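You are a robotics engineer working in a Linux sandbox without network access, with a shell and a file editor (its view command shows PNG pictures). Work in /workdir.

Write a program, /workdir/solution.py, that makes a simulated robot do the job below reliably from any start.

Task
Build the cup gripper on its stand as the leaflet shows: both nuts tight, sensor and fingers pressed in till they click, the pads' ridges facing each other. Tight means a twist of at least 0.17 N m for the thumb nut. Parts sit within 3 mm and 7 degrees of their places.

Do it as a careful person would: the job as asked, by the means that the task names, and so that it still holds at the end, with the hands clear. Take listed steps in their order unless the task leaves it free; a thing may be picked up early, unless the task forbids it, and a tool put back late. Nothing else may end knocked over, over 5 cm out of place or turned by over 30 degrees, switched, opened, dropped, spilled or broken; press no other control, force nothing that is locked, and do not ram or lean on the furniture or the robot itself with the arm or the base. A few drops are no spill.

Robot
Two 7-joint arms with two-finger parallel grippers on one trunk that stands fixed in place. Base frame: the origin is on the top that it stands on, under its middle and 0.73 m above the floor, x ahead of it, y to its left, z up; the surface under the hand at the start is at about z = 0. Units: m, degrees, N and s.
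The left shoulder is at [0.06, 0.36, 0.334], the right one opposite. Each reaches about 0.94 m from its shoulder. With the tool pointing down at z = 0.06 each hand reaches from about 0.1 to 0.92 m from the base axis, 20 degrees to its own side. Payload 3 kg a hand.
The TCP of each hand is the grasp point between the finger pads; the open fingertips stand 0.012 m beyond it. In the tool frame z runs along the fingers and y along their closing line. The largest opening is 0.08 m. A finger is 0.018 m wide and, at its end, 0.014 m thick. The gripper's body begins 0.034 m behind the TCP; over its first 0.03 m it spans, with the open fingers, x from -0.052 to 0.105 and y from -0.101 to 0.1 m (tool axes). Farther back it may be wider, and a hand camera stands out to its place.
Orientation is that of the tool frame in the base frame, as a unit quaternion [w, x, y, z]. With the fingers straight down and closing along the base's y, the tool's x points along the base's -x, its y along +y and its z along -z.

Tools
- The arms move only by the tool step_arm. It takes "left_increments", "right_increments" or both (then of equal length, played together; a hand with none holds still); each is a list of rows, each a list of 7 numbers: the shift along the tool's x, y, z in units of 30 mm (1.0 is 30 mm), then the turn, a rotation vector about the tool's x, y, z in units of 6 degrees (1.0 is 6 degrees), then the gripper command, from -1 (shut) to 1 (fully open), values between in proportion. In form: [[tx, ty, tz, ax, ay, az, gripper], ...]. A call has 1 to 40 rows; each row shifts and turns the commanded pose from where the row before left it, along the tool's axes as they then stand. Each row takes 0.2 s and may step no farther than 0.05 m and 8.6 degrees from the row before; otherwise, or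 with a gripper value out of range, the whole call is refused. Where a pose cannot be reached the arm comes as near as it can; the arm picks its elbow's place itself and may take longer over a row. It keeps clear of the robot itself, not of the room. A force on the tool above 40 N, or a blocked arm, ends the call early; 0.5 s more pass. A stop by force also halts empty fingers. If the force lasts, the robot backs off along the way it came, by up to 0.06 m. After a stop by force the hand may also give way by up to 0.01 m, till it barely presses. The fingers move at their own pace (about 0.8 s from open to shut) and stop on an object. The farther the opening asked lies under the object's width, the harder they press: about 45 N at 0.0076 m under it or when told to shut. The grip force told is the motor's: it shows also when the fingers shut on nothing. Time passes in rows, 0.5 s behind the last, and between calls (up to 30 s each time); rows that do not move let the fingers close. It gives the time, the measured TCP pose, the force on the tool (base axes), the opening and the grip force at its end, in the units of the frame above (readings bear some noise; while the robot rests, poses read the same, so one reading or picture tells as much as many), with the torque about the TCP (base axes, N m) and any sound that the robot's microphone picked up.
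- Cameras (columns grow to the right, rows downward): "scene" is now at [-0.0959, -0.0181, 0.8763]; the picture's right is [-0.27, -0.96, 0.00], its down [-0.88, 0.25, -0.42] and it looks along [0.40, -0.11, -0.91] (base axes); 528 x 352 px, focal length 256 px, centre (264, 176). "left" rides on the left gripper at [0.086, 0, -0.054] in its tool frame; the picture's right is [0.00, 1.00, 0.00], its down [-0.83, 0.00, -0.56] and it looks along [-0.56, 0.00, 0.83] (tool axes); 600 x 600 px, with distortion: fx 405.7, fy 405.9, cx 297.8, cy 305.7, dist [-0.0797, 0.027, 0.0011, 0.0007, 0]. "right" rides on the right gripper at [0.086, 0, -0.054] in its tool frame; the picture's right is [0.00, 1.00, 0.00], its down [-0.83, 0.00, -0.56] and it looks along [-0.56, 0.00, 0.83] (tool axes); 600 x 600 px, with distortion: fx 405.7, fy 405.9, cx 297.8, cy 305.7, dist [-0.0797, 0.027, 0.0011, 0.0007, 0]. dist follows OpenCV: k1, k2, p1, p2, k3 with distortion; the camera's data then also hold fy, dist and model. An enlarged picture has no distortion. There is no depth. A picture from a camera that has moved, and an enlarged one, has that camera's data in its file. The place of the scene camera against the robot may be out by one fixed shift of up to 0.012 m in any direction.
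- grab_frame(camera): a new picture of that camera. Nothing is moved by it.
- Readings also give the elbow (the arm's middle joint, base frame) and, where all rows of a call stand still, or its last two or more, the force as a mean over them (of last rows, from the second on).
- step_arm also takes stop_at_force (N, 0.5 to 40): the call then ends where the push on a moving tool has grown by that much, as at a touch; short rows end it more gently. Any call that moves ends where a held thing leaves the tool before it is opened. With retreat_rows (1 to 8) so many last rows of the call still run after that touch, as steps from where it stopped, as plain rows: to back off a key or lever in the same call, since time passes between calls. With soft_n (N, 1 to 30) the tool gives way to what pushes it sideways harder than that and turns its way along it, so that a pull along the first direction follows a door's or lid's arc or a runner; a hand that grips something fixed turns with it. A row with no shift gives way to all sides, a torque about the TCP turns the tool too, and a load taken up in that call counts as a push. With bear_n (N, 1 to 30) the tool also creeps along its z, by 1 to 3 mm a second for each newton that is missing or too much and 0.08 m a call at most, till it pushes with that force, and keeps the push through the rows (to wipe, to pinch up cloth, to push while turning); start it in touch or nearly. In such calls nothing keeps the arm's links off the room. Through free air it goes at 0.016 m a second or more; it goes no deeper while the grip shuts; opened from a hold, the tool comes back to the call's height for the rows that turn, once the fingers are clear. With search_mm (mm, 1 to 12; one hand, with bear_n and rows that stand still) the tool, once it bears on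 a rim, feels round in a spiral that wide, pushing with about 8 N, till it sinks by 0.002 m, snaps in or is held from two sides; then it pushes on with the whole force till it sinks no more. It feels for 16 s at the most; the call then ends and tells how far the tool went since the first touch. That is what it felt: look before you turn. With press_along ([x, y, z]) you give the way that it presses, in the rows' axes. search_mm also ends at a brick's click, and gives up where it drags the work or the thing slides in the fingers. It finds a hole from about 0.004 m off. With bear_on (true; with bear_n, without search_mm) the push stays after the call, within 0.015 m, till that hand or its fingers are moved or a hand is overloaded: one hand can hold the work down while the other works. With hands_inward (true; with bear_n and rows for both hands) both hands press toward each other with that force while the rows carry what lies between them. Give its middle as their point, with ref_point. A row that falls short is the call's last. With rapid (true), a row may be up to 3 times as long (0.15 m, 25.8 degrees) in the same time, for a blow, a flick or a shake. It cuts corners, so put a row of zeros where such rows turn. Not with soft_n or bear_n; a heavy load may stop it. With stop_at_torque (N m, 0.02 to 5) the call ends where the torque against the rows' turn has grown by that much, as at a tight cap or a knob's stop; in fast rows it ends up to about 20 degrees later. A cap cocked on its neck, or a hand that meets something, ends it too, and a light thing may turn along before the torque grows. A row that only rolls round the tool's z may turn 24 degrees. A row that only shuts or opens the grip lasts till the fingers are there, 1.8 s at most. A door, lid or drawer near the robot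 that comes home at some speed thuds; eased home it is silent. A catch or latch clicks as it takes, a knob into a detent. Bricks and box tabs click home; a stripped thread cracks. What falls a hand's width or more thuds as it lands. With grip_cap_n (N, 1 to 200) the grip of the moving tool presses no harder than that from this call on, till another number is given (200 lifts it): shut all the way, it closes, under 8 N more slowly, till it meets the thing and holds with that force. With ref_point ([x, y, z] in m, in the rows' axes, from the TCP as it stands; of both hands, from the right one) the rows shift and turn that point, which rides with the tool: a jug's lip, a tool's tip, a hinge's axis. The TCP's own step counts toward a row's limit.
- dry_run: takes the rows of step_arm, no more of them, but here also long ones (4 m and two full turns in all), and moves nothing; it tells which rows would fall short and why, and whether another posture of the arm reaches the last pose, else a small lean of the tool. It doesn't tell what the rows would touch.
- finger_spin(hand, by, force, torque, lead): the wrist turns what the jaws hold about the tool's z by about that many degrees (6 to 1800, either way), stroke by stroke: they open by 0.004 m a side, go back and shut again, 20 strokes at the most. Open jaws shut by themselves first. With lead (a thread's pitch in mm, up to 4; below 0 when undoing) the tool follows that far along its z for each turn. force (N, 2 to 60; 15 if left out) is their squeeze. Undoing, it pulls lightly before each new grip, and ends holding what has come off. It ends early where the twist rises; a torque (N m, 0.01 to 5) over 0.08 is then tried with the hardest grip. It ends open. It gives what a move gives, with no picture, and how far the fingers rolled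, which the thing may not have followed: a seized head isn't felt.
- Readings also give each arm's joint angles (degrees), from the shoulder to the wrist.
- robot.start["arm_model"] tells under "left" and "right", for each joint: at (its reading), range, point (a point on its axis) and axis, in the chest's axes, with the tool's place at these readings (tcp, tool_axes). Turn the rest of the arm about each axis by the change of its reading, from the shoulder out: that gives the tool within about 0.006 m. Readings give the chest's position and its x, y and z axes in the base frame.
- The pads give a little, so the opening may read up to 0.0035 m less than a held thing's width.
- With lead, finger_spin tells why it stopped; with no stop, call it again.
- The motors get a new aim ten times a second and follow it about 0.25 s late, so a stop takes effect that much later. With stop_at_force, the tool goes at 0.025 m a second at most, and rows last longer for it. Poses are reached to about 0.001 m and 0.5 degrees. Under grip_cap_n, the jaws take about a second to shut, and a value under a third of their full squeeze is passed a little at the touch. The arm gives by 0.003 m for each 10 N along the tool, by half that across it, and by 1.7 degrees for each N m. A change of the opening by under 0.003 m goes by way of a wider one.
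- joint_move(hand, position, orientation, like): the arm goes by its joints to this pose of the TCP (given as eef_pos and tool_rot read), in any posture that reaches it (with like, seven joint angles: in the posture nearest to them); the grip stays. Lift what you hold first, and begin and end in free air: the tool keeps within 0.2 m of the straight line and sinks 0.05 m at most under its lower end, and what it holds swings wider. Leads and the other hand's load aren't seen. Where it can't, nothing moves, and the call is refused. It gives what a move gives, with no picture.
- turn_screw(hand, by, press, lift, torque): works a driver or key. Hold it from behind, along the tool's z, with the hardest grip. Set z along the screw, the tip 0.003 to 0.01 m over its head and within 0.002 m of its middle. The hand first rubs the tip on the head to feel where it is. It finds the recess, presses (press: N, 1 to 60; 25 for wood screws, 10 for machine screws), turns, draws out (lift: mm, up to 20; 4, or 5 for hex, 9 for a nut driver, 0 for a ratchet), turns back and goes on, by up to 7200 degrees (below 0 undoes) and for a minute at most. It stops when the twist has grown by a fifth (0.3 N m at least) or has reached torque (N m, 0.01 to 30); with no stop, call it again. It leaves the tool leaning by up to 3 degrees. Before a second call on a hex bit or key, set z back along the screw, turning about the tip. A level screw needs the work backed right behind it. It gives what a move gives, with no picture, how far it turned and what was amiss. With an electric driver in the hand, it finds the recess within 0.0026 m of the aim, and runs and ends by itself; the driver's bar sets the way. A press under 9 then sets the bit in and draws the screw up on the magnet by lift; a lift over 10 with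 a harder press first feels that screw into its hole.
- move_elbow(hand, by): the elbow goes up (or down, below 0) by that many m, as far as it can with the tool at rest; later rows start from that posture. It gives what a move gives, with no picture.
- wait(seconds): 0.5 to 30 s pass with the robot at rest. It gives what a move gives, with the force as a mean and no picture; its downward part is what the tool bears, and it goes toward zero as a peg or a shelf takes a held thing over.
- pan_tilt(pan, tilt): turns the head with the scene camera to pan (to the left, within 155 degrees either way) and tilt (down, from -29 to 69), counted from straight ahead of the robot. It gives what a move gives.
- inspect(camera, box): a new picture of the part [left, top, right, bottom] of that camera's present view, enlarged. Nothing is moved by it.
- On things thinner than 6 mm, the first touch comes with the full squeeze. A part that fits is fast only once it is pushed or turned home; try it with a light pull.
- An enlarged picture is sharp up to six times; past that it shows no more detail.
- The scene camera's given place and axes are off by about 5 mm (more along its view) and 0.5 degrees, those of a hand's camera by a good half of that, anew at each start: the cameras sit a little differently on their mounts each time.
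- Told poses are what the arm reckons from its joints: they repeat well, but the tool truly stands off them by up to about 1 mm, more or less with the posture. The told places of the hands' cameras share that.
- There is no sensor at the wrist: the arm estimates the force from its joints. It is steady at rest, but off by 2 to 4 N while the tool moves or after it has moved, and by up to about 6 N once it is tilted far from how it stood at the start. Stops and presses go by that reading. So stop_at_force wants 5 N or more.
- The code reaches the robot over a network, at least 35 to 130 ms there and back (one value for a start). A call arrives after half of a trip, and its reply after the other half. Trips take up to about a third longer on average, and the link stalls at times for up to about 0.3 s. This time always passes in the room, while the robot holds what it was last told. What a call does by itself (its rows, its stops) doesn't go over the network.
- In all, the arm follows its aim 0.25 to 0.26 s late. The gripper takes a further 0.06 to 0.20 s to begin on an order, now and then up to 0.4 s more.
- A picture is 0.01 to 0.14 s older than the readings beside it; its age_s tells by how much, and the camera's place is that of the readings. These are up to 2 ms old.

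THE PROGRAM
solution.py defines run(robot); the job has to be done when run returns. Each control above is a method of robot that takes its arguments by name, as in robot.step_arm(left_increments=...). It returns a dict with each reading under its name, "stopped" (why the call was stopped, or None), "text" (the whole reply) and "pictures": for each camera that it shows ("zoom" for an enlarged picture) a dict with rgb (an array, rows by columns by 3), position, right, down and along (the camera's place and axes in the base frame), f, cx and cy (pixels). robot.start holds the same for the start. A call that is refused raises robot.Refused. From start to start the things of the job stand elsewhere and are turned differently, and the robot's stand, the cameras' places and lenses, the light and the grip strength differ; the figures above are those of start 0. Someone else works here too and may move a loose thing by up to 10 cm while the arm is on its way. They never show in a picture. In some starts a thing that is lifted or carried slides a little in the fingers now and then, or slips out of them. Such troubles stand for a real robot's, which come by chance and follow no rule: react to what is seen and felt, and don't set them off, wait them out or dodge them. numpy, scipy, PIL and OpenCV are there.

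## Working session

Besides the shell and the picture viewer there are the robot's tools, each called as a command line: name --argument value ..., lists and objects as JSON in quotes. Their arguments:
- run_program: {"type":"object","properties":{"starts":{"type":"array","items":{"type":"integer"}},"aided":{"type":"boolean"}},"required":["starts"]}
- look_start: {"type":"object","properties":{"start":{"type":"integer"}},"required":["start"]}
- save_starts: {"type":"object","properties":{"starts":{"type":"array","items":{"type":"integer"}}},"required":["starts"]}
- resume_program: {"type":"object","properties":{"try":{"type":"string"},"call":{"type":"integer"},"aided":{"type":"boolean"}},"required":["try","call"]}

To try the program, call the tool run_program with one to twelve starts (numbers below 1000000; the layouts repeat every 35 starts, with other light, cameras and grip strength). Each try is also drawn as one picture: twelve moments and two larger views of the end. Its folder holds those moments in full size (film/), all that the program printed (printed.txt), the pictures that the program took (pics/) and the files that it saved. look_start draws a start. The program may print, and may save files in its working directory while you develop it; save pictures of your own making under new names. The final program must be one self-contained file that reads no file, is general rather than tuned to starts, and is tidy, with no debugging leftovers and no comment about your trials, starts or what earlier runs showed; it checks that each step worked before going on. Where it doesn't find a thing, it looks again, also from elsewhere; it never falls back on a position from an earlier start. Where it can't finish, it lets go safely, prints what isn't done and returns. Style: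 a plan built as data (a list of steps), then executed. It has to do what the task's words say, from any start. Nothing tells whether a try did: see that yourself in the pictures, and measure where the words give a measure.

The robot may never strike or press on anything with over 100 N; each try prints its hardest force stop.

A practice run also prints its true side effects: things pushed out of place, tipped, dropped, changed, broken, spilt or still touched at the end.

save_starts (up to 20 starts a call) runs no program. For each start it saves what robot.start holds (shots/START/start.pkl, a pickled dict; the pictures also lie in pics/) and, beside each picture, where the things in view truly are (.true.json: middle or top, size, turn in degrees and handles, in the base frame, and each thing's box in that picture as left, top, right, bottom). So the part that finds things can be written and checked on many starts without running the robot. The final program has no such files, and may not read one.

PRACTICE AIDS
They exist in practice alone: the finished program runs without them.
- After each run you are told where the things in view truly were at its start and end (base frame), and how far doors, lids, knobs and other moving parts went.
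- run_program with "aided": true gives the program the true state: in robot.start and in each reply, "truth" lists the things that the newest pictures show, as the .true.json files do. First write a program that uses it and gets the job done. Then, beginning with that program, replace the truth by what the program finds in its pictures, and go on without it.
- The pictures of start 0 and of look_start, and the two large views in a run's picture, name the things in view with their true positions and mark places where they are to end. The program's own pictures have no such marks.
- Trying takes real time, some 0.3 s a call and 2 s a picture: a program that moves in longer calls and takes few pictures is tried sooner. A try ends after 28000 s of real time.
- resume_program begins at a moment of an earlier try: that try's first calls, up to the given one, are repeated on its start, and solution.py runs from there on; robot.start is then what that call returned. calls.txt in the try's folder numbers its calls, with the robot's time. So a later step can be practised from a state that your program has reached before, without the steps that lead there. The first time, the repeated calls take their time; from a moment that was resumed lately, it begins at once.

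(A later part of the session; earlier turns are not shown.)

```bash
cd /workdir; cat src/00* src/10* src/20*
```

```text
"""Builds the cup gripper on its stand.

Lengths are in millimetres and angles in degrees, except in the calls to the robot.
"""
import collections
import contextlib
import functools
import itertools
from dataclasses import dataclass, field

import cv2
import numpy as np
from numpy.linalg import inv, norm
from scipy.optimize import least_squares
from scipy.spatial import ConvexHull, cKDTree
from scipy.spatial.transform import Rotation

cv2.setNumThreads(1)
# ---------------------------------------------------------------- geometry

def rotation(vector):
    """Rotation matrix of a rotation vector in degrees."""
    return cv2.Rodrigues(np.radians(np.asarray(vector, float)))[0]


def rotation_vector(matrix):
    return Rotation.from_matrix(matrix).as_rotvec(degrees=True)


def frame(position=(0, 0, 0), axes=np.eye(3)):
    result = np.eye(4)
    result[:3, :3], result[:3, 3] = axes, position
    return result


def level(x=0.0, y=0.0, z=0.0, yaw=0.0):
    """An upright frame."""
    return frame((x, y, z), rotation((0, 0, yaw)))


def twist(values):
    """A frame from a shift and a rotation vector."""
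    return frame(values[:3], rotation(values[3:]))


def offset(a, b):
    """The twist that leads from frame a to frame b, in a's axes."""
    step = inv(a) @ b
    return np.r_[step[:3, 3], rotation_vector(step[:3, :3])]


def apply(pose, points):
    return np.asarray(points, float) @ pose[:3, :3].T + pose[:3, 3]


def yaw_of(pose):
    return np.degrees(np.arctan2(pose[1, 0], pose[0, 0]))


def wrap(angle, period=360.0):
    return (angle + period / 2) % period - period / 2


def unit(vectors):
    return vectors / np.maximum(norm(vectors, axis=-1, keepdims=True), 1e-9)


def lifted(pose, height):
    return level(z=height) @ pose


def gap(a, b):
    """Level distance between the origins of two frames."""
    return norm(a[:2, 3] - b[:2, 3])


def near(a, b, distance, angle):
    way = offset(a, b)
    return norm(way[:3]) < distance and norm(way[3:]) < angle


def upright(pose):
    """The pose, set level on the table."""
    return level(*pose[:2, 3], 0, yaw_of(pose))


def is_tipped(pose):
    return pose[2, 2] < 0.7


def is_flat(pose):
    """Whether a thing lies level on one of its faces."""
    return abs(pose[2, :3]).max() > 0.9995


def leeway(pose, shift, rise, turn):
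    """How far each of a thing's six freedoms may be off. One that lies flat keeps lying as it does."""
    up = abs(pose[2, :3]) > 0.7
    return np.r_[np.where(up, rise, shift), np.where(up, turn, 0)] if is_flat(pose) else np.repeat((shift, 3.0), 3)


def aligning(a, b):
    """The least turn that takes direction a to direction b, as a frame."""
    return frame(axes=Rotation.align_vectors([b], [a])[0].as_matrix())


def rectangle(x0, x1, y0, y1):
    return np.array([(x0, y0), (x1, y0), (x1, y1), (x0, y1)], float)


def circle(radius, x=0.0, y=0.0, corners=32):
    angles = np.linspace(0, 2 * np.pi, corners, endpoint=False)
    return np.c_[x + radius * np.cos(angles), y + radius * np.sin(angles)]


def at_height(points, z):
    return np.c_[points, np.full(len(points), z)]


def walk(outline, spacing):
    """Points along a closed counter-clockwise outline, with their outward normals."""
    points, normals = [], []
    for a, b in zip(outline, np.roll(outline, -1, axis=0)):
        count = max(1, round(norm(b - a) / spacing))
        points.append(a + np.outer((np.arange(count) + 0.5) / count, b - a))
        normals.append(np.tile(unit(np.array([b[1] - a[1], a[0] - b[0]])), (count, 1)))
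    return np.vstack(points), np.vstack(normals)


class Prism:
    """An upright convex solid. Its top edge may have a `bevel`, and its bottom edge a `chamfer`."""

    def __init__(self, outline, bottom, top, bevel=0.0, chamfer=0.0):
        self.outline, self.bottom, self.top = np.array(outline, float), bottom, top
        self.wall = bottom + chamfer, top - bevel
        points, normals = walk(self.outline, np.inf)
        sides = np.c_[at_height(normals, 0), np.sum(points * normals, axis=1)]
        slopes = [(sides + (0, 0, way, way * z)) / np.sqrt(2)
                  for way, z, size in zip((-1, 1), self.wall, (chamfer, bevel)) if size]
        self.planes = np.vstack([sides, [(0, 0, 1, top), (0, 0, -1, -bottom)], *slopes])
        self.corners = np.vstack([at_height(self.outline, bottom), at_height(self.outline, top)])

    def distance(self, points):
        """How far at least the points lie outside; below zero inside."""
        return np.max(self.planes[:, :3] @ points.T - self.planes[:, 3:], axis=0)

    def hides(self, points, eye):
        """Which of the lines from the points to the eye pass through this solid."""
        outside = self.planes[:, :3] @ points.T - self.planes[:, 3:]
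        rate = (self.planes[:, :3] @ eye - self.planes[:, 3])[:, None] - outside + 1e-9
        crossing, leaving = -outside / rate, rate > 0
        return np.where(leaving, 0, crossing).max(axis=0) < np.where(leaving, crossing, 1).min(axis=0)

    def rims(self, spacing):
        """Rows of point, tangent and the normals of the two faces that meet there."""
        points, normals = walk(self.outline, spacing)
        side, up = at_height(normals, 0), np.tile((0, 0, 1.0), (len(points), 1))
        return [np.c_[at_height(points, z), np.cross(up, side), side, unit(way * up + (z != end) * side)]
                for way, z, end in zip((-1, 1), self.wall, (self.bottom, self.top))]

    def heights(self, spacing):
        low, high = self.wall
        count = max(1, round((high - low) / spacing))
        return low + (np.arange(count) + 0.5) / count * (high - low)

    def edges(self, spacing):
        rows = self.rims(spacing)
        normals = self.planes[:len(self.outline), :3]
        for corner, after, before in zip(self.outline, normals, np.roll(normals, 1, axis=0)):
            if after @ before < 0.6:
                rows.append([(*corner, z, 0, 0, 1, *after, *before) for z in self.heights(spacing)])
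        return np.vstack(rows)

    def limbs(self, eye, spacing):
        """Edges that depend on the point of view."""
        return np.zeros((0, 12))


class Cylinder(Prism):
    def __init__(self, radius, bottom, top, bevel=0.0, x=0.0, chamfer=0.0):
        super().__init__(circle(radius, x, 0, 48 if radius > 20 else 32 if radius > 6 else 16), bottom, top, bevel, chamfer)
        self.radius, self.centre = radius, np.array([x, 0])

    def limbs(self, eye, spacing):
        towards = eye[:2] - self.centre
        if norm(towards) < 2 * self.radius:
            return np.zeros((0, 12))
        rows = []
        for side in (-1, 1):
            angle = np.arctan2(towards[1], towards[0]) + side * np.arccos(self.radius / norm(towards))
            out = np.array([np.cos(angle), np.sin(angle), 0])
            rows += [(*(self.centre + self.radius * out[:2]), z, 0, 0, 1, *out, *out) for z in self.heights(spacing)]
        return np.array(rows)


def box(half_x, half_y, bottom, top, bevel=0.0, x=0.0, y=0.0, chamfer=0.0):
    return Prism(rectangle(x - half_x, x + half_x, y - half_y, y + half_y), bottom, top, bevel, chamfer)


class Body:
    """Solids that belong together."""

    def __init__(self, solids):
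        self.solids = solids
        self.corners = np.vstack([solid.corners for solid in solids])
        self.low, self.high = self.corners.min(axis=0), self.corners.max(axis=0)
        self.middle = (self.low + self.high) / 2
        self.radius = norm(self.corners - self.middle, axis=1).max()
        self.planes = np.vstack([solid.planes for solid in solids])
        self.first_planes = np.cumsum([0] + [len(solid.planes) for solid in solids[:-1]])

    def distance(self, points):
        outside = points @ self.planes[:, :3].T - self.planes[:, 3]
        return np.maximum.reduceat(outside, self.first_planes, axis=1).min(axis=1)

    def holds(self, points):
        return self.distance(points) < 0

    def hides(self, points, eye):
        aside = self.middle - eye
        result = aside @ aside - np.maximum(unit(points - eye) @ aside, 0) ** 2 < self.radius ** 2
        if result.any():
            result[result] = np.any([solid.hides(points[result], eye) for solid in self.solids], axis=0)
        return result


def lowest(body, pose):
    return (body.corners @ pose[2, :3]).min() + pose[2, 3]


def hidden(points, eye, screens):
    """Which points lie behind any of the (body, pose) pairs."""
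    result = np.zeros(len(points), bool)
    for body, pose in screens:
        back = inv(pose)
        result |= body.hides(apply(back, points), apply(back, eye))
    return result


class Shape(Body):
    """A body that is known by its edges. The mouths of its holes are given as (outline, height)."""

    def __init__(self, solids, holes=(), spacing=2.0):
        super().__init__(solids)
        self.holes, self.spacing = holes, spacing
        rows = np.vstack([solid.edges(spacing) for solid in solids])
        point, first, second = rows[:, :3], rows[:, 6:9], rows[:, 9:]
        filled = sum(self.holds(point + 0.1 * way).astype(int)
                     for way in (first + second, first - 1.3 * second, second - 1.3 * first))
        rows = [rows[filled % 2 == 0]]
        for outline, z in holes:
            points, normals = walk(outline, spacing)
            up = np.tile((0, 0, 1.0), (len(points), 1))
            out = up if z > self.low[2] else -up
            sunk = self.holds(at_height(points, z) + 0.2 * out)
            rows.append(np.c_[at_height(points, z), np.cross(up, at_height(normals, 0)), out * (1 + 4 * sunk)[:, None], out])
        self.fixed_edges = np.vstack(rows)
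        self.cloud = self.surface(max(spacing, 2.5))

    def edges(self, eye):
        """Points and tangents of the edges that show from the eye."""
        rows = np.vstack([self.fixed_edges] + [solid.limbs(eye, self.spacing) for solid in self.solids])
        shown = ~self.hides(rows[:, :3] + 0.15 * (rows[:, 6:9] + rows[:, 9:]), eye)
        return rows[shown, :3], rows[shown, 3:6]

    def tops(self, spacing):
        """Points on the faces that look up."""
        xs, ys = (np.arange(self.low[i] + spacing / 2, self.high[i], spacing) for i in (0, 1))
        grid = np.stack(np.meshgrid(xs, ys), axis=-1).reshape(-1, 2)
        found = []
        for solid in self.solids:
            points = at_height(grid, solid.top + 0.1)
            found.append(points[(solid.distance(points - (0, 0, 0.2)) < 0) & ~self.holds(points)])
        found = np.vstack(found)
        for outline, z in self.holes:
            found = found[Prism(outline, z - 1, z + 1).distance(found) > 0]
        return found

    def surface(self, spacing):
        """Points all over the sides and tops, for keeping clear of them."""
        walls = [at_height(np.vstack([solid.outline, walk(solid.outline, spacing)[0]]), z) for solid in self.solids
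                 for z in np.linspace(solid.bottom, solid.top, 2 + int((solid.top - solid.bottom) / (2 * spacing)))]
        return np.vstack(walls + [self.tops(2 * spacing)])


class Group:
    """(shape, pose) pairs that are seen as one shape."""

    def __init__(self, members):
        self.members = members
        self.corners = np.vstack([apply(pose, shape.corners) for shape, pose in members])
        self.middle = (self.corners.min(axis=0) + self.corners.max(axis=0)) / 2

    def edges(self, eye):
        found = [(shape.edges(apply(inv(pose), eye)), pose) for shape, pose in self.members]
        points = np.vstack([apply(pose, points) for (points, _), pose in found])
        tangents = np.vstack([tangents @ pose[:3, :3].T for (_, tangents), pose in found])
        shown = ~hidden(points + 0.8 * unit(eye - points), eye, self.members)
        return points[shown], tangents[shown]
# ------------------------------------------------------------------- parts

EDGE_CONTRAST = 0.06
ROD = 20.0
ROD_TIP = 115.0
THREAD_PITCH = 1.0


def rod_holes(radius, z):
    return [(circle(radius, x, corners=20), z) for x in (-ROD, ROD)]


def rounded(half_x, half_y, radius):
    arc = circle(radius, corners=16)
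    return np.vstack([np.roll(arc, -4 * i, axis=0)[:5] + (sx * (half_x - radius), sy * (half_y - radius))
                      for i, (sx, sy) in enumerate(((1, 1), (-1, 1), (-1, -1), (1, -1)))])


def teeth(count, outline, bottom, top):
    return [Prism(outline @ rotation((0, 0, 360 * i / count))[:2, :2], bottom, top) for i in range(count)]


SHAPES = dict(
    stand=Shape([box(69.7, 54.7, 0, 8, 0.9), Cylinder(24, 8, 20), Cylinder(31, 20, 28, 0.8)]
                + [Cylinder(2.85, 28, ROD_TIP, 1, x) for x in (-ROD, ROD)],
                [(circle(4.15, x, y, 16), 8.8) for x in (-58, 58) for y in (-43, 43)], 3),
    disc=Shape([Cylinder(29, 0.3, 11.7)], rod_holes(3.55, 11.7)),
    ring=Shape([Cylinder(29, 0.3, 9.8)], rod_holes(3.55, 9.8) + [(circle(11.05), 9.8)]),
    motor=Shape([Cylinder(29, 0.3, 29.8), Cylinder(3, 29.8, 48, 1)], rod_holes(3.5, 29.8)),
    rail=Shape([box(82, 26, 0, 8)] + [box(83, 3.1, 8, 19, 1.3, y=y) for y in (-22.9, 22.9)]
               + [box(2, 19.8, 8, 19, 1.3, x) for x in (-81, 81)] + [box(4.2, 8.1, 8, 18.1, x=x) for x in (-28.9, 28.9)]
               + [box(6.3, 4.6, 8, 19, 1.3, x, y) for x in (-72.7, 72.7) for y in (-15.2, 15.2)],
               rod_holes(3.5, 8) + [(circle(3.5, corners=20), 8)], 3),
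    pinion=Shape([Cylinder(8.1, 0, 10, 0.4)] + teeth(16, rectangle(7.5, 9.1, -0.68, 0.68), 0.4, 9.5),
                 [(circle(3.2, corners=20), 9.2), (circle(4, corners=20), 10)], 1.5),
    slide=Shape([box(12, 19.2, 0, 22, 1.5, chamfer=0.8), Prism(rectangle(12, 80.2, -19.2, -9.3), 0, 9.6, chamfer=0.3)],
                [(rectangle(-5.25, 5.25, -11.25, 11.25), 22)]),
    stop=Shape([box(6, 10.2, 0, 22, 0.3, chamfer=1)], spacing=1.5),
    cover=Shape([Prism(rounded(32, 26, 3), 0, 10)], rod_holes(3.7, 10) + [(circle(5, corners=20), 10)]),
    nut=Shape([Cylinder(6, 0, 4.4), Cylinder(11.55, 4.4, 16, 0.4, chamfer=1)],
              [(circle(3.7, corners=20), z) for z in (0, 16)], 1.5),
    sensor=Shape([Cylinder(4.3, 0, 7.5), Cylinder(7, 7.5, 31, 1)], [(circle(4, corners=20), 31)], 1.5),
    finger=Shape([box(4, 10, 0, 14), box(6.9, 14, 14, 30, 0.5, chamfer=1), box(4, 11, 30, 72, 1.2)]),
    pad=Shape([box(8.5, 15.5, 0, 34, 0.5, chamfer=1),
               Prism([(8.5, 3), (15, 12.5), (15, 15.5), (8.5, 15.5)], 0, 34),
               Prism([(8.5, -3), (8.5, -15.5), (15, -15.5), (15, -12.5)], 0, 34)],
              [(rectangle(-4.7, 4.7, -11.7, 11.7), 0)], 1.5),
    holder=Shape([box(85, 28, 0, 12, 0.5)] + [box(8, 14.5, 12, 24, 0.8, x) for x in (-62, 62)]
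                 + [Cylinder(8, 12, 18)], spacing=4),
    leaflet=Shape([Prism([(-96, 0), (96, 0), (0, 265)], -210, 210)], spacing=8),
    notebook=Shape([box(77, 105, 0, 13)], spacing=6),
)


def trunk(left_shoulder, right_shoulder):
    """The robot's mast and the feet and shoulders of its arms. A shoulder is slim on the side that its arm works on."""
    solids = [Prism(circle(60, -18, 0, 12), 0, 120), box(45, 26, 120, 600, x=-15)]
    for y, radius in ((360, left_shoulder), (-360, right_shoulder)):
        solids += [box(85, 98, 0, 60, x=-15, y=y), Prism(circle(76, 60, y, 12), 0, 190),
                   Prism(circle(radius, 60, y, 12), 190, 420)]
    return Shape(solids, spacing=12)


TRUNK = dict(left=trunk(80, 125), right=trunk(125, 80))
```

```bash
cd /workdir; cat src/30* src/35* src/37*
```

```text
# ------------------------------------------------------------------ vision

def sample(image, pixels):
    """The image at sub-pixel places; zero outside of it."""
    flat = pixels.reshape(-1, 2).astype(np.float32)
    padded = np.zeros((-(-len(flat) // 1024) * 1024 or 1024, 2), np.float32)
    padded[:len(flat)] = flat
    values = cv2.remap(image, padded.reshape(-1, 1024, 2), None, cv2.INTER_LINEAR)
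    return values.reshape(len(padded), -1)[:len(flat)].reshape(pixels.shape[:-1] + image.shape[2:])


class View:
    """An enlarged picture (free of distortion) and the frame of the camera that took it."""

    def __init__(self, picture, pose):
        self.rgb, self.pose = picture["rgb"], pose
        self.f, self.centre = picture["f"], np.array([picture["cx"], picture["cy"]]) - 0.5
        self.size = np.array(self.rgb.shape[1::-1])
        self.cache = {}

    @property
    def eye(self):
        return self.pose[:3, 3]

    def project(self, points):
        local = (points - self.eye) @ self.pose[:3, :3]
        return self.centre + self.f * local[..., :2] / np.maximum(local[..., 2:], 1.0)

    def on_level(self, pixels, z):
        rays = np.c_[(pixels - self.centre) / self.f, np.ones(len(pixels))] @ self.pose[:3, :3].T
        return self.eye + rays * ((z - self.eye[2]) / np.minimum(rays[:, 2], -0.05))[:, None]

    def inside(self, pixels, margin=3):
        return np.all((pixels >= margin) & (pixels < self.size - 1 - margin), axis=-1)

    def scale(self, point):
        """Pixels to the millimetre at that point."""
        return self.f / max((point - self.eye) @ self.pose[:3, 2], 1.0)

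    def tones(self, blur):
        """Logarithmic brightness, redness and blueness."""
        if ("tones", blur) not in self.cache:
            red, green, blue = cv2.split(np.log(cv2.GaussianBlur(self.rgb.astype(np.float32), (0, 0), blur) + 10))
            self.cache["tones", blur] = cv2.merge([(red + green + blue) / 3, red - green, blue - green])
        return self.cache["tones", blur]

    def tensor(self, blur):
        """Products of the colour gradient, scaled so that a step of one gives about one."""
        if ("tensor", blur) not in self.cache:
            tones = self.tones(blur) * np.float32([1, 2, 1.5]) * (2.5 * np.hypot(blur, 0.9) / 8)
            gx, gy = cv2.Sobel(tones, -1, 1, 0), cv2.Sobel(tones, -1, 0, 1)
            self.cache["tensor", blur] = cv2.merge([np.sum(g, axis=2) for g in (gx * gx, gx * gy, gy * gy)])
        return self.cache["tensor", blur]

    def edge_map(self, blur):
        """Saturated edge strength, with the doubled angle of the edge's normal."""
        if ("edges", blur) not in self.cache:
            xx, xy, yy = cv2.split(self.tensor(blur))
            self.cache["edges", blur] = cv2.merge([xx - yy, 2 * xy]) / (xx + yy + EDGE_CONTRAST ** 2)[..., None]
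        return self.cache["edges", blur]

    def outline(self, shape, pose, screens=()):
        """The shape's edges that show here: their points (shape's frame), pixels and normals."""
        points, tangents = shape.edges(apply(inv(pose), self.eye))
        world = apply(pose, points)
        pixels = self.project(world)
        way = unit(self.project(apply(pose, points + 0.1 * tangents)) - pixels)
        keep = self.inside(pixels) & ~hidden(world, self.eye, screens)
        return points[keep], pixels[keep], np.c_[way[:, 1], -way[:, 0]][keep]

    def support(self, pixels, normals, blur):
        """How well edges at these pixels are borne out, from -1 to 1."""
        doubled = np.stack([normals[:, 0] ** 2 - normals[:, 1] ** 2, 2 * normals[:, 0] * normals[:, 1]], axis=-1)
        return np.sum(sample(self.edge_map(blur), pixels) * doubled, axis=-1)

    def nearest_edges(self, pixels, normals, reach):
        """For each pixel the way along its normal to the best edge within reach, and that edge's weight."""
        steps = np.arange(-np.ceil(reach) - 1, np.ceil(reach) + 1.1, 0.5)
        xx, xy, yy = np.moveaxis(sample(self.tensor(1.2), pixels[:, None] + normals[:, None] * steps[:, None]), 2, 0)
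        nx, ny = normals[:, :1], normals[:, 1:]
        across = np.maximum(xx * nx * nx + 2 * xy * nx * ny + yy * ny * ny, 0)
        strength = np.sqrt(across)
        before, here, after = strength[:, :-2], strength[:, 1:-1], strength[:, 2:]
        weight = (across / (xx + yy + EDGE_CONTRAST ** 2))[:, 1:-1] ** 2 * ((here >= before) & (here > after))
        merit = weight * np.sqrt(here) * np.exp(-(steps[1:-1] / reach) ** 2)
        best = np.arange(len(pixels)), merit.argmax(axis=1)
        bend = np.minimum(before[best] - 2 * here[best] + after[best], -1e-9)
        return steps[1:-1][best[1]] + np.clip(0.25 * (before[best] - after[best]) / bend, -0.5, 0.5), weight[best]


def edge_score(view, shape, pose, screens=(), tolerance=0.4):
    """The share of the shape's edges that the picture shows within the tolerance."""
    _, pixels, normals = view.outline(shape, pose, screens)
    if len(pixels) < 20:
        return 0.0
    reach = max(1.0, tolerance * view.scale(apply(pose, shape.middle)))
    way, weight = view.nearest_edges(pixels, normals, reach)
    return float(np.mean(np.sqrt(weight) * (abs(way) <= reach)))


def search(view, shape, poses, ways, reach, step, screens=(), keep=4):
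    """Shifts each pose over a grid along two directions; gives the best (score, pose) pairs."""
    ticks = np.arange(-reach, reach + step / 2, step)
    shifts = np.stack(np.meshgrid(ticks, ticks), axis=-1).reshape(-1, 2) @ np.asarray(ways, float)
    blur = max(1.0, round(0.6 * step * view.scale(apply(poses[0], shape.middle)) * 2) / 2)
    found = []
    for pose in poses:
        points, _, normals = view.outline(shape, pose, screens)
        if len(points) >= 20:
            some = slice(None, None, 1 + len(points) // 220)
            pixels = view.project(apply(pose, points[some]) + shifts[:, None])
            scores = view.support(pixels, normals[some], blur).mean(axis=1)
            found.append((float(scores.max()), frame(shifts[scores.argmax()]) @ pose))
    return sorted(found, key=lambda pair: -pair[0])[:keep]


def edge_equations(view, shape, pose, screens, reach):
    """Weighted linear equations for small twists of the shape and of the camera."""
    points, pixels, normals = view.outline(shape, pose, screens)
    if len(points) < 10:
        return np.zeros((0, 6)), np.zeros((0, 6)), np.zeros(0)
    reach = max(1.5, reach * view.scale(apply(pose, shape.middle)))
    way, weight = view.nearest_edges(pixels, normals, reach)
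    weight = np.sqrt(weight / (1 + (2.5 * way / reach) ** 2)) * 2 / reach
    local = apply(inv(view.pose) @ pose, points)
    slope = np.c_[normals, -np.sum(normals * local[:, :2], axis=1) / local[:, 2]] * view.f / local[:, 2:]
    own = slope @ view.pose[:3, :3].T @ pose[:3, :3]
    of_shape = np.c_[own, np.radians(np.cross(points, own))]
    of_camera = -np.c_[slope, np.radians(np.cross(local, slope))]
    return of_shape * weight[:, None], of_camera * weight[:, None], way * weight


def fit(views, shape, pose, spread, reaches=(1.5, 1.0, 0.7, 0.5, 0.35, 0.35)):
    """Moves the pose till its edges meet those in the (view, screens) pairs.

    `spread` tells how far each of the six freedoms of the shape's frame may be off."""
    start, stiffness = pose, 1 / np.maximum(spread, 1e-4)
    for reach in reaches:
        parts = [edge_equations(view, shape, pose, screens, reach) for view, screens in views]
        rows = np.vstack([0.3 * part[0] for part in parts] + [np.diag(stiffness)])
        values = np.concatenate([0.3 * part[2] for part in parts] + [stiffness * offset(pose, start)])
        pose = pose @ twist(np.linalg.lstsq(rows, values, rcond=None)[0])
    return pose


def fit_along(views, shape, pose, spread, run):
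    """Fits a shape that may have gone as far as `run` along its x. Gives its pose and how well it shows."""
    poses = [fit(views, shape, pose @ level(x), spread, (1, 0.7, 0.5, 0.35, 0.35)) for x in np.arange(-run, run + 0.1)]
    scores = [np.mean([edge_score(view, shape, pose, screens) for view, screens in views]) for pose in poses]
    return poses[np.argmax(scores)], max(scores)
# ---------------------------------------------------------- finding things

TABLE = np.array([(-10.0, -610.0), (780.0, 610.0)])
MAT_REDNESS = -0.26
FLAT = np.eye(3)[:2]
RAISED = 5.0
BALL = at_height(np.vstack([circle(radius) for radius in (1.2, 0.9, 0.6, 0.3, 0.05)]), 0)


@dataclass(frozen=True)
class Looks:
    """Redness and blueness, brightness against the mat, and the turn after which a thing looks the same.

    `gain` makes up for edges that are too fine to show well."""
    chroma: tuple
    brightness: tuple = (-9, 9)
    period: float = 180
    gain: float = 1.0


GREY = (0, 0)
LOOKS = dict(
    stand=Looks(GREY), rail=Looks(GREY, (-9, 0)), holder=Looks((0.23, -0.34)), notebook=Looks(GREY, (-9, 0)),
    disc=Looks((-0.55, 0.5)), ring=Looks((-0.86, -0.5)), motor=Looks((0.85, 0)),
    cover=Looks(GREY, (-0.35, 9)), slide=Looks(GREY, (-0.45, 9), 360), finger=Looks(GREY, (-9, 0.3)),
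    pad=Looks((0.68, -0.75), period=360), stop=Looks((0.18, -1.35)), nut=Looks((0.22, -0.9), period=0),
    pinion=Looks(GREY, (0.2, 9), 22.5, 1.5), sensor=Looks(GREY, (-0.6, 9), 0),
)
LYING = dict(sensor=[twist((0, 0, 7, 0, 90, 0))])
SAME_EITHER_WAY_UP = ("disc", "ring", "pinion", "stop", "cover")


def period_of(kind, pose):
    return 360 if is_tipped(pose) else LOOKS[kind].period


@dataclass(eq=False)
class Thing:
    kind: str
    pose: np.ndarray
    score: float = 0.0

    @property
    def shape(self):
        return SHAPES[self.kind]

    @property
    def solid(self):
        return self.shape, self.pose

    @property
    def middle(self):
        return apply(self.pose, self.shape.middle)

    @property
    def corners(self):
        return apply(self.pose, self.shape.corners)

    @property
    def cloud(self):
        return apply(self.pose, self.shape.cloud)

    @property
    def bottom(self):
        return lowest(self.shape, self.pose)

    def seen_from(self, carrier):
        """The thing in the base frame, where its own pose is told in the frame of what carries it."""
        return Thing(self.kind, carrier @ self.pose, self.score)


def colours(view):
    """The view's tones, with the brightness told against the mat and the colour cast taken out."""
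    if "colours" not in view.cache:
        tones = view.tones(1.0)
        mat = tones[(tones[..., 1] < -0.12) & (tones[..., 1] > -0.45) & (abs(tones[..., 2]) < 0.15)]
        usual = np.median(mat, axis=0) if len(mat) > tones.size / 30 else (4.7, MAT_REDNESS, 0)
        view.cache["colours"] = tones - np.float32(usual) + np.float32((0, MAT_REDNESS, 0))
    return view.cache["colours"]


def likeness(view, looks):
    """For each pixel, from 0 to 1, how well it suits these looks. Glare may wash a colour out."""
    if looks not in view.cache:
        brightness, chroma = colours(view)[..., 0], colours(view)[..., 1:]
        own = np.float32(looks.chroma)
        strength = np.clip(chroma @ own / (own @ own + 1e-6), 0.5, 1.15)
        miss = norm(chroma - strength[..., None] * own, axis=2) / (0.13 + 0.06 * norm(own))
        lit = np.minimum(brightness - looks.brightness[0], looks.brightness[1] - brightness)
        view.cache[looks] = np.float32(np.clip(lit / 0.2 + 0.5, 0, 1) / (1 + miss ** 6))
    return view.cache[looks]


def footprint(shape, pose, cell):
    """A filter that answers 1 to the shape's outline seen from above with nothing like it around."""
    half = int(shape.radius / cell) + 5
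    inner = np.zeros((2 * half + 1,) * 2, np.uint8)
    for solid in shape.solids:
        cells = (apply(pose, solid.corners)[:, 1::-1] / cell + half) * 16
        cv2.fillConvexPoly(inner, cv2.convexHull(np.int32(cells)), 1, shift=4)
    near, far = (cv2.dilate(inner, cv2.getStructuringElement(cv2.MORPH_ELLIPSE, (size, size))) for size in (3, 9 if cell < 3 else 7))
    core = cv2.erode(inner, np.ones((2, 2), np.uint8))
    return np.float32(core / core.sum() - 0.9 * (far - near) / (far - near).sum())


def turns(shape, period):
    """Yaws that lie close enough together for a coarse search."""
    return np.linspace(0, period, max(1, round(period * shape.radius / 450)), endpoint=False)


def blobs(view, kind, rest, period, count):
    """Poses at which the picture has the thing's colour in about its outline."""
    shape, frame_of_view = SHAPES[kind], rectangle(0, view.size[0], 0, view.size[1])
    cell = np.clip(shape.radius / 12, 2, 5)
    centred = frame(-apply(rest, shape.middle) * (1, 1, 0)) @ rest
    height = np.median(apply(rest, shape.cloud)[:, 2]) * 1.3
    reach = view.on_level(frame_of_view, height)[:, :2]
    low, high = np.maximum(reach.min(axis=0), TABLE[0]), np.minimum(reach.max(axis=0), TABLE[1])
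    if np.any(high < low + 10 * cell):
        return []
    xs, ys = (np.arange(low[i], high[i], cell) for i in (0, 1))
    pixels = view.project(np.stack(np.broadcast_arrays(xs[:, None], ys, height), axis=-1))
    plan = sample(likeness(view, LOOKS[kind]), pixels)
    if plan.sum() < 10:
        return []
    yaws = turns(shape, period)
    answers = np.array([cv2.filter2D(plan, -1, footprint(shape, level(yaw=yaw) @ centred, cell), borderType=0)
                        for yaw in yaws])
    best, found = answers.max(axis=0), []
    while len(found) < count and best.max() > 0.42:
        i, j = np.unravel_index(best.argmax(), best.shape)
        found.append(level(xs[i], ys[j], 0, yaws[answers[:, i, j].argmax()]) @ centred)
        cv2.circle(best, (int(j), int(i)), int(0.5 * shape.radius / cell) + 3, 0, -1)
    return found


def turned(pose, shape, yaw):
    """The pose, turned about the upright through the shape's middle."""
    pivot = frame(apply(pose, shape.middle))
    return pivot @ level(yaw=yaw) @ inv(pivot) @ pose


def likely_yaws(shape, period):
    """Turns to try from a coarse guess: all round for a small thing, a few degrees for a long one."""
    fine = 80 / shape.radius
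    if shape.radius < 50:
        return np.linspace(0, period, max(4, round(period / fine / 3)), endpoint=False) if period else [0]
    return np.add.outer(np.arange(0, period, 180), np.arange(-5, 6) * fine).ravel()


def pin_down(view, kind, pose, screens, reach, yaws=None):
    """The thing where its edges fit best near that pose, with a score from 0 to 1."""
    shape, period = SHAPES[kind], period_of(kind, pose)
    nearby = apply(pose, shape.middle) + (shape.radius + reach) * BALL
    screens = [screen for screen in screens if hidden(nearby, view.eye, [screen]).any()]
    yaws = likely_yaws(shape, period) if yaws is None else yaws
    best = Thing(kind, pose)
    for _, guess in search(view, shape, [turned(pose, shape, yaw) for yaw in yaws], FLAT, reach, 1.4, screens, 1 + (period > 180)):
        guess = fit([(view, screens)], shape, guess, leeway(pose, 5, 0.5, 9 if period else 0), (2, 1.4, 1, 0.7, 0.5))
        score = rating(view, kind, guess, screens)
        if score > best.score:
            best = Thing(kind, guess, score)
    return best


def silhouette(view, shape, pose):
    mask = np.zeros(view.rgb.shape[:2], np.uint8)
    for solid in shape.solids:
        pixels = np.clip(view.project(apply(pose, solid.corners)), -5000, 5000)
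        cv2.fillConvexPoly(mask, cv2.convexHull(np.int32(16 * pixels)), 1, shift=4)
    return mask


def showing(view, shape, pose, screens):
    """The share of the shape that lies in the picture with nothing before it."""
    points = apply(pose, shape.cloud[::1 + len(shape.cloud) // 300])
    return np.mean(view.inside(view.project(points)) & ~hidden(points, view.eye, screens))


def rating(view, kind, pose, screens):
    """How well both the edges and the colour bear out a thing at this pose; 0 where too little of it shows."""
    shape, like = SHAPES[kind], likeness(view, LOOKS[kind])
    shown = showing(view, shape, pose, screens)
    if shown < 0.5:
        return 0.0
    away = cv2.distanceTransform(1 - silhouette(view, shape, pose), cv2.DIST_L2, 3) / view.scale(apply(pose, shape.middle))
    score = edge_score(view, shape, pose, screens, 0.5) * min(1.0, like[away == 0].mean() / 0.6) * (0.5 + 0.5 * shown)
    if lowest(shape, pose) < RAISED:
        on_mat = np.mean(colours(view)[(away > 2) & (away < 30), 1] < MAT_REDNESS / 2)
        score *= (1 - like[(away > 2) & (away < 7)].mean()) * min(1.0, on_mat / 0.3)
    return score * LOOKS[kind].gain


def is_gone(view, thing, screens):
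    """Whether the picture shows the thing's place without the thing's colour on it."""
    if showing(view, *thing.solid, screens) < 0.8:
        return False
    return likeness(view, LOOKS[thing.kind])[silhouette(view, *thing.solid) > 0].mean() < 0.25


def detect(view, kind, screens, count=4, rests=()):
    """Where the view may show things of this kind on the table, lying as they usually do or in one of those `rests`."""
    shape, found = SHAPES[kind], []
    for rest in rests or [np.eye(4)] + LYING.get(kind, []):
        guesses = [pose for pose in blobs(view, kind, rest, period_of(kind, rest), count + 4)
                   if not hidden(apply(pose, [shape.middle]), view.eye, screens)[0]]
        found += [pin_down(view, kind, pose, screens, 7 + shape.radius / 15) for pose in guesses[:count]]
    return found


def detect_perched_sensor(view, supports, screens):
    """Where the view may show the sensor standing on another thing. Its dark red lens gives it away."""
    brightness, redness, blueness = cv2.split(colours(view))
    lenses = np.uint8((redness > 0.25) & (abs(blueness) < 0.25) & (brightness < -0.3))
    _, _, stats, centres = cv2.connectedComponentsWithStats(lenses)
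    found = []
    for support in supports:
        areas = stats[:, cv2.CC_STAT_AREA] / view.scale(support.middle) ** 2
        tops = apply(support.pose, support.shape.tops(4))
        for z in np.unique(np.round(tops[:, 2])):
            there = tops[abs(tops[:, 2] - z) < 0.6, :2]
            for x, y, _ in view.on_level(centres[(areas > 6) & (areas < 70)], z + SHAPES["sensor"].high[2]):
                if norm(there - (x, y), axis=1).min() < 7:
                    found.append(pin_down(view, "sensor", level(x, y, z), screens, 2))
    return found


def weight(thing):
    """A large thing is less likely to be seen by chance than a small one with the same score."""
    return thing.score * (1 + thing.shape.radius / 100)


def without_rivals(view, things):
    """Of things of one colour that claim the same pixels, only the best."""
    kept = {}
    for thing in sorted(things, key=weight, reverse=True):
        mask = silhouette(view, *thing.solid)
        if not any(np.sum(mask & taken) > 0.35 * min(mask.sum(), taken.sum()) for other, taken in kept.items()
                   if norm(np.subtract(LOOKS[other.kind].chroma, LOOKS[thing.kind].chroma)) < 0.5):
            kept[thing] = mask
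    return list(kept)


def detect_leaflet(view, screens):
    """The leaflet stands like a tent at the far side of the table, and faces the robot."""
    shape, ridge_level = SHAPES["leaflet"], frame(axes=np.roll(np.eye(3), 1, axis=0))
    poses = [level(660, y, 0, yaw) @ ridge_level for y in (-240, 0, 240) for yaw in range(-106, -73, 4)]
    found = []
    for _, pose in search(view, shape, poses, FLAT, 132, 6, screens):
        pose = fit([(view, screens)], shape, pose, (20, 2, 20, 0, 9, 0), (14, 10, 7, 5, 4, 3))
        found.append(Thing("leaflet", pose, edge_score(view, shape, pose, screens, 4)))
    return max(found, key=lambda thing: thing.score, default=Thing("leaflet", np.eye(4)))
# ------------------------------------------------- finding a part that fell

HIGHEST_REST = 135.0
FREE = (4, 4, 4, 12, 12, 12)
STEEP = [SHAPES["leaflet"], *TRUNK.values()]


def novelty(view, kind, screens):
    """Two masks: what looks like that kind though no known thing explains it, and where it may be hidden or mimicked."""
    like = likeness(view, LOOKS[kind]) > 0.5
    novel, covered = like.copy(), np.zeros_like(like)
    for body, pose in screens:
        for solid in body.solids:
            mask = silhouette(view, Body([solid]), pose)
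            covered |= mask > 0
            if mask.any() and (body in STEEP or like[mask > 0].mean() > 0.3):
                novel &= cv2.dilate(mask, np.ones((5, 5))) == 0
    return cv2.morphologyEx(np.uint8(novel), cv2.MORPH_OPEN, np.ones((3, 3))), np.uint8(covered | like)


def suspects(view, kind, screens):
    """What may be a stray part of that kind: how well its size suits, and the line of sight to it (two points)."""
    _, _, stats, centres = cv2.connectedComponentsWithStats(novelty(view, kind, screens)[0])
    found = []
    for area, foot, head in zip(stats[1:, cv2.CC_STAT_AREA], *(view.on_level(centres[1:], z) for z in (0, HIGHEST_REST))):
        size = area / (1.1 * SHAPES[kind].radius * view.scale(foot)) ** 2
        if 0.12 < size < 5 and np.all((foot[:2] > TABLE[0]) & (foot[:2] < TABLE[1])):
            found.append((min(size, 1 / size), np.array([foot, head])))
    view.cache.clear()
    return found


def plumb_line(thing):
    return np.array([(*thing.middle[:2], z) for z in (0, HIGHEST_REST)])


def cross(a, b):
    """Whether two lines of sight meet."""
    return norm(np.linspace(*a, 30) - np.linspace(*b, 30), axis=1).min() < 15


def attraction(view, kind, screens, point):
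    """A map that is 1 on what is novel and 1/2 where the part may hide, and that slopes away from both."""
    novel, possible = (cv2.distanceTransform(1 - mask, cv2.DIST_L2, 3) / view.scale(point)
                       for mask in novelty(view, kind, screens))
    return np.maximum(1 / (1 + np.minimum(novel, 1e4) / 4), 0.5 / (1 + np.minimum(possible, 1e4) / 4))


def covering_poses(views, kind, sight, count=24):
    """Poses near the line of sight in which the part covers what is novel in all the (view, screens) pairs."""
    shape, chance = SHAPES[kind], np.random.default_rng(0)
    points = chance.choice(shape.cloud, 60) - shape.middle
    maps = [(view, attraction(view, kind, screens, sight[0])) for view, screens in views]

    def merit(states):
        world = states[:, None, :3] + points @ Rotation.from_rotvec(states[:, 3:]).inv().as_matrix()
        return (np.mean([sample(values, view.project(world)).mean(axis=1) for view, values in maps], axis=0)
                + 0.03 * np.minimum(world[..., 2].min(axis=1), 0))

    places = np.linspace(*sight, 4000) + chance.normal(0, shape.radius / 4, (4000, 3))
    states = np.c_[places, Rotation.random(4000, chance).as_rotvec()]
    merits = merit(states)
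    for stride in np.geomspace(0.5, 0.02, 70):
        trials = states + stride * chance.normal(size=states.shape) * np.repeat((shape.radius / 2, 1), 3)
        gains = merit(trials) - merits
        states[gains > 0], merits = trials[gains > 0], merits + np.maximum(gains, 0)
        best = np.argsort(-merits)[:max(150, int(0.88 * len(merits)))]
        states, merits = states[best], merits[best]
    poses = []
    for state in states:
        pose = frame(state[:3], rotation(np.degrees(state[3:]))) @ frame(-shape.middle)
        if kind in SAME_EITHER_WAY_UP and pose[2, 2] < 0:
            pose = pose @ twist((0, 0, 2 * shape.middle[2], 180, 0, 0))
        if len(poses) < count and not any(near(pose, other, 4, 12) for other in poses):
            poses.append(pose)
    return poses


@functools.lru_cache
def all_rests(kind):
    """The ways in which a part can lie on the table."""
    shape, found = SHAPES[kind], {}
    period = 1 if isinstance(shape.solids[0], Cylinder) else LOOKS[kind].period
    for x, y, z, _ in ConvexHull(shape.corners).equations:
        pose = aligning((x, y, z), (0, 0, -1))
        pose = lifted(pose, -lowest(shape, pose))
        corners, centre = apply(pose, shape.corners), apply(pose, shape.cloud.mean(axis=0))
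        feet = cv2.convexHull(np.float32(corners[corners[:, 2] < 0.3, :2]))
        if cv2.pointPolygonTest(feet, centre[:2], True) > 0 and not (kind in SAME_EITHER_WAY_UP and z > 0.5):
            found.setdefault((round(z, 1), round(np.degrees(np.arctan2(y, x))) % period * (abs(z) < 0.999)), pose)
    return list(found.values())


def grounded(shape, pose):
    """The pose, set flat on the table if it is all but so."""
    middle = frame(apply(pose, shape.middle))
    flat = middle @ aligning(pose[:3, :3] @ np.round(pose[2, :3]), (0, 0, 1)) @ inv(middle) @ pose
    flat = lifted(flat, -lowest(shape, flat))
    return flat if abs(apply(flat, shape.corners) - apply(pose, shape.corners)).max() < 2 else pose


def locate(views, kind, sight, guesses):
    """The part, lying in any way, near the line of sight or at one of the guessed poses; with a score from 0 to 1."""
    shape = SHAPES[kind]

    def fitted(pose):
        pose = grounded(shape, fit(views, shape, pose, FREE, (3, 2.5, 2, 1.5, 1, 0.7, 0.5, 0.5)))
        return Thing(kind, pose, np.mean(sorted(rating(view, kind, pose, screens) for view, screens in views)[-2:]))

    def score(pose):
        return sum(edge_score(view, shape, pose, screens, 1) for view, screens in views)

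    guesses = guesses + [thing.pose for view, screens in views for thing in detect(view, kind, screens, 1, all_rests(kind))]
    best = max(map(fitted, covering_poses(views, kind, sight) + guesses), key=weight)
    spun = max((best.pose @ level(yaw=yaw) for yaw in range(0, 360, 4)), key=score)
    return max(best, fitted(spun), key=weight)
```

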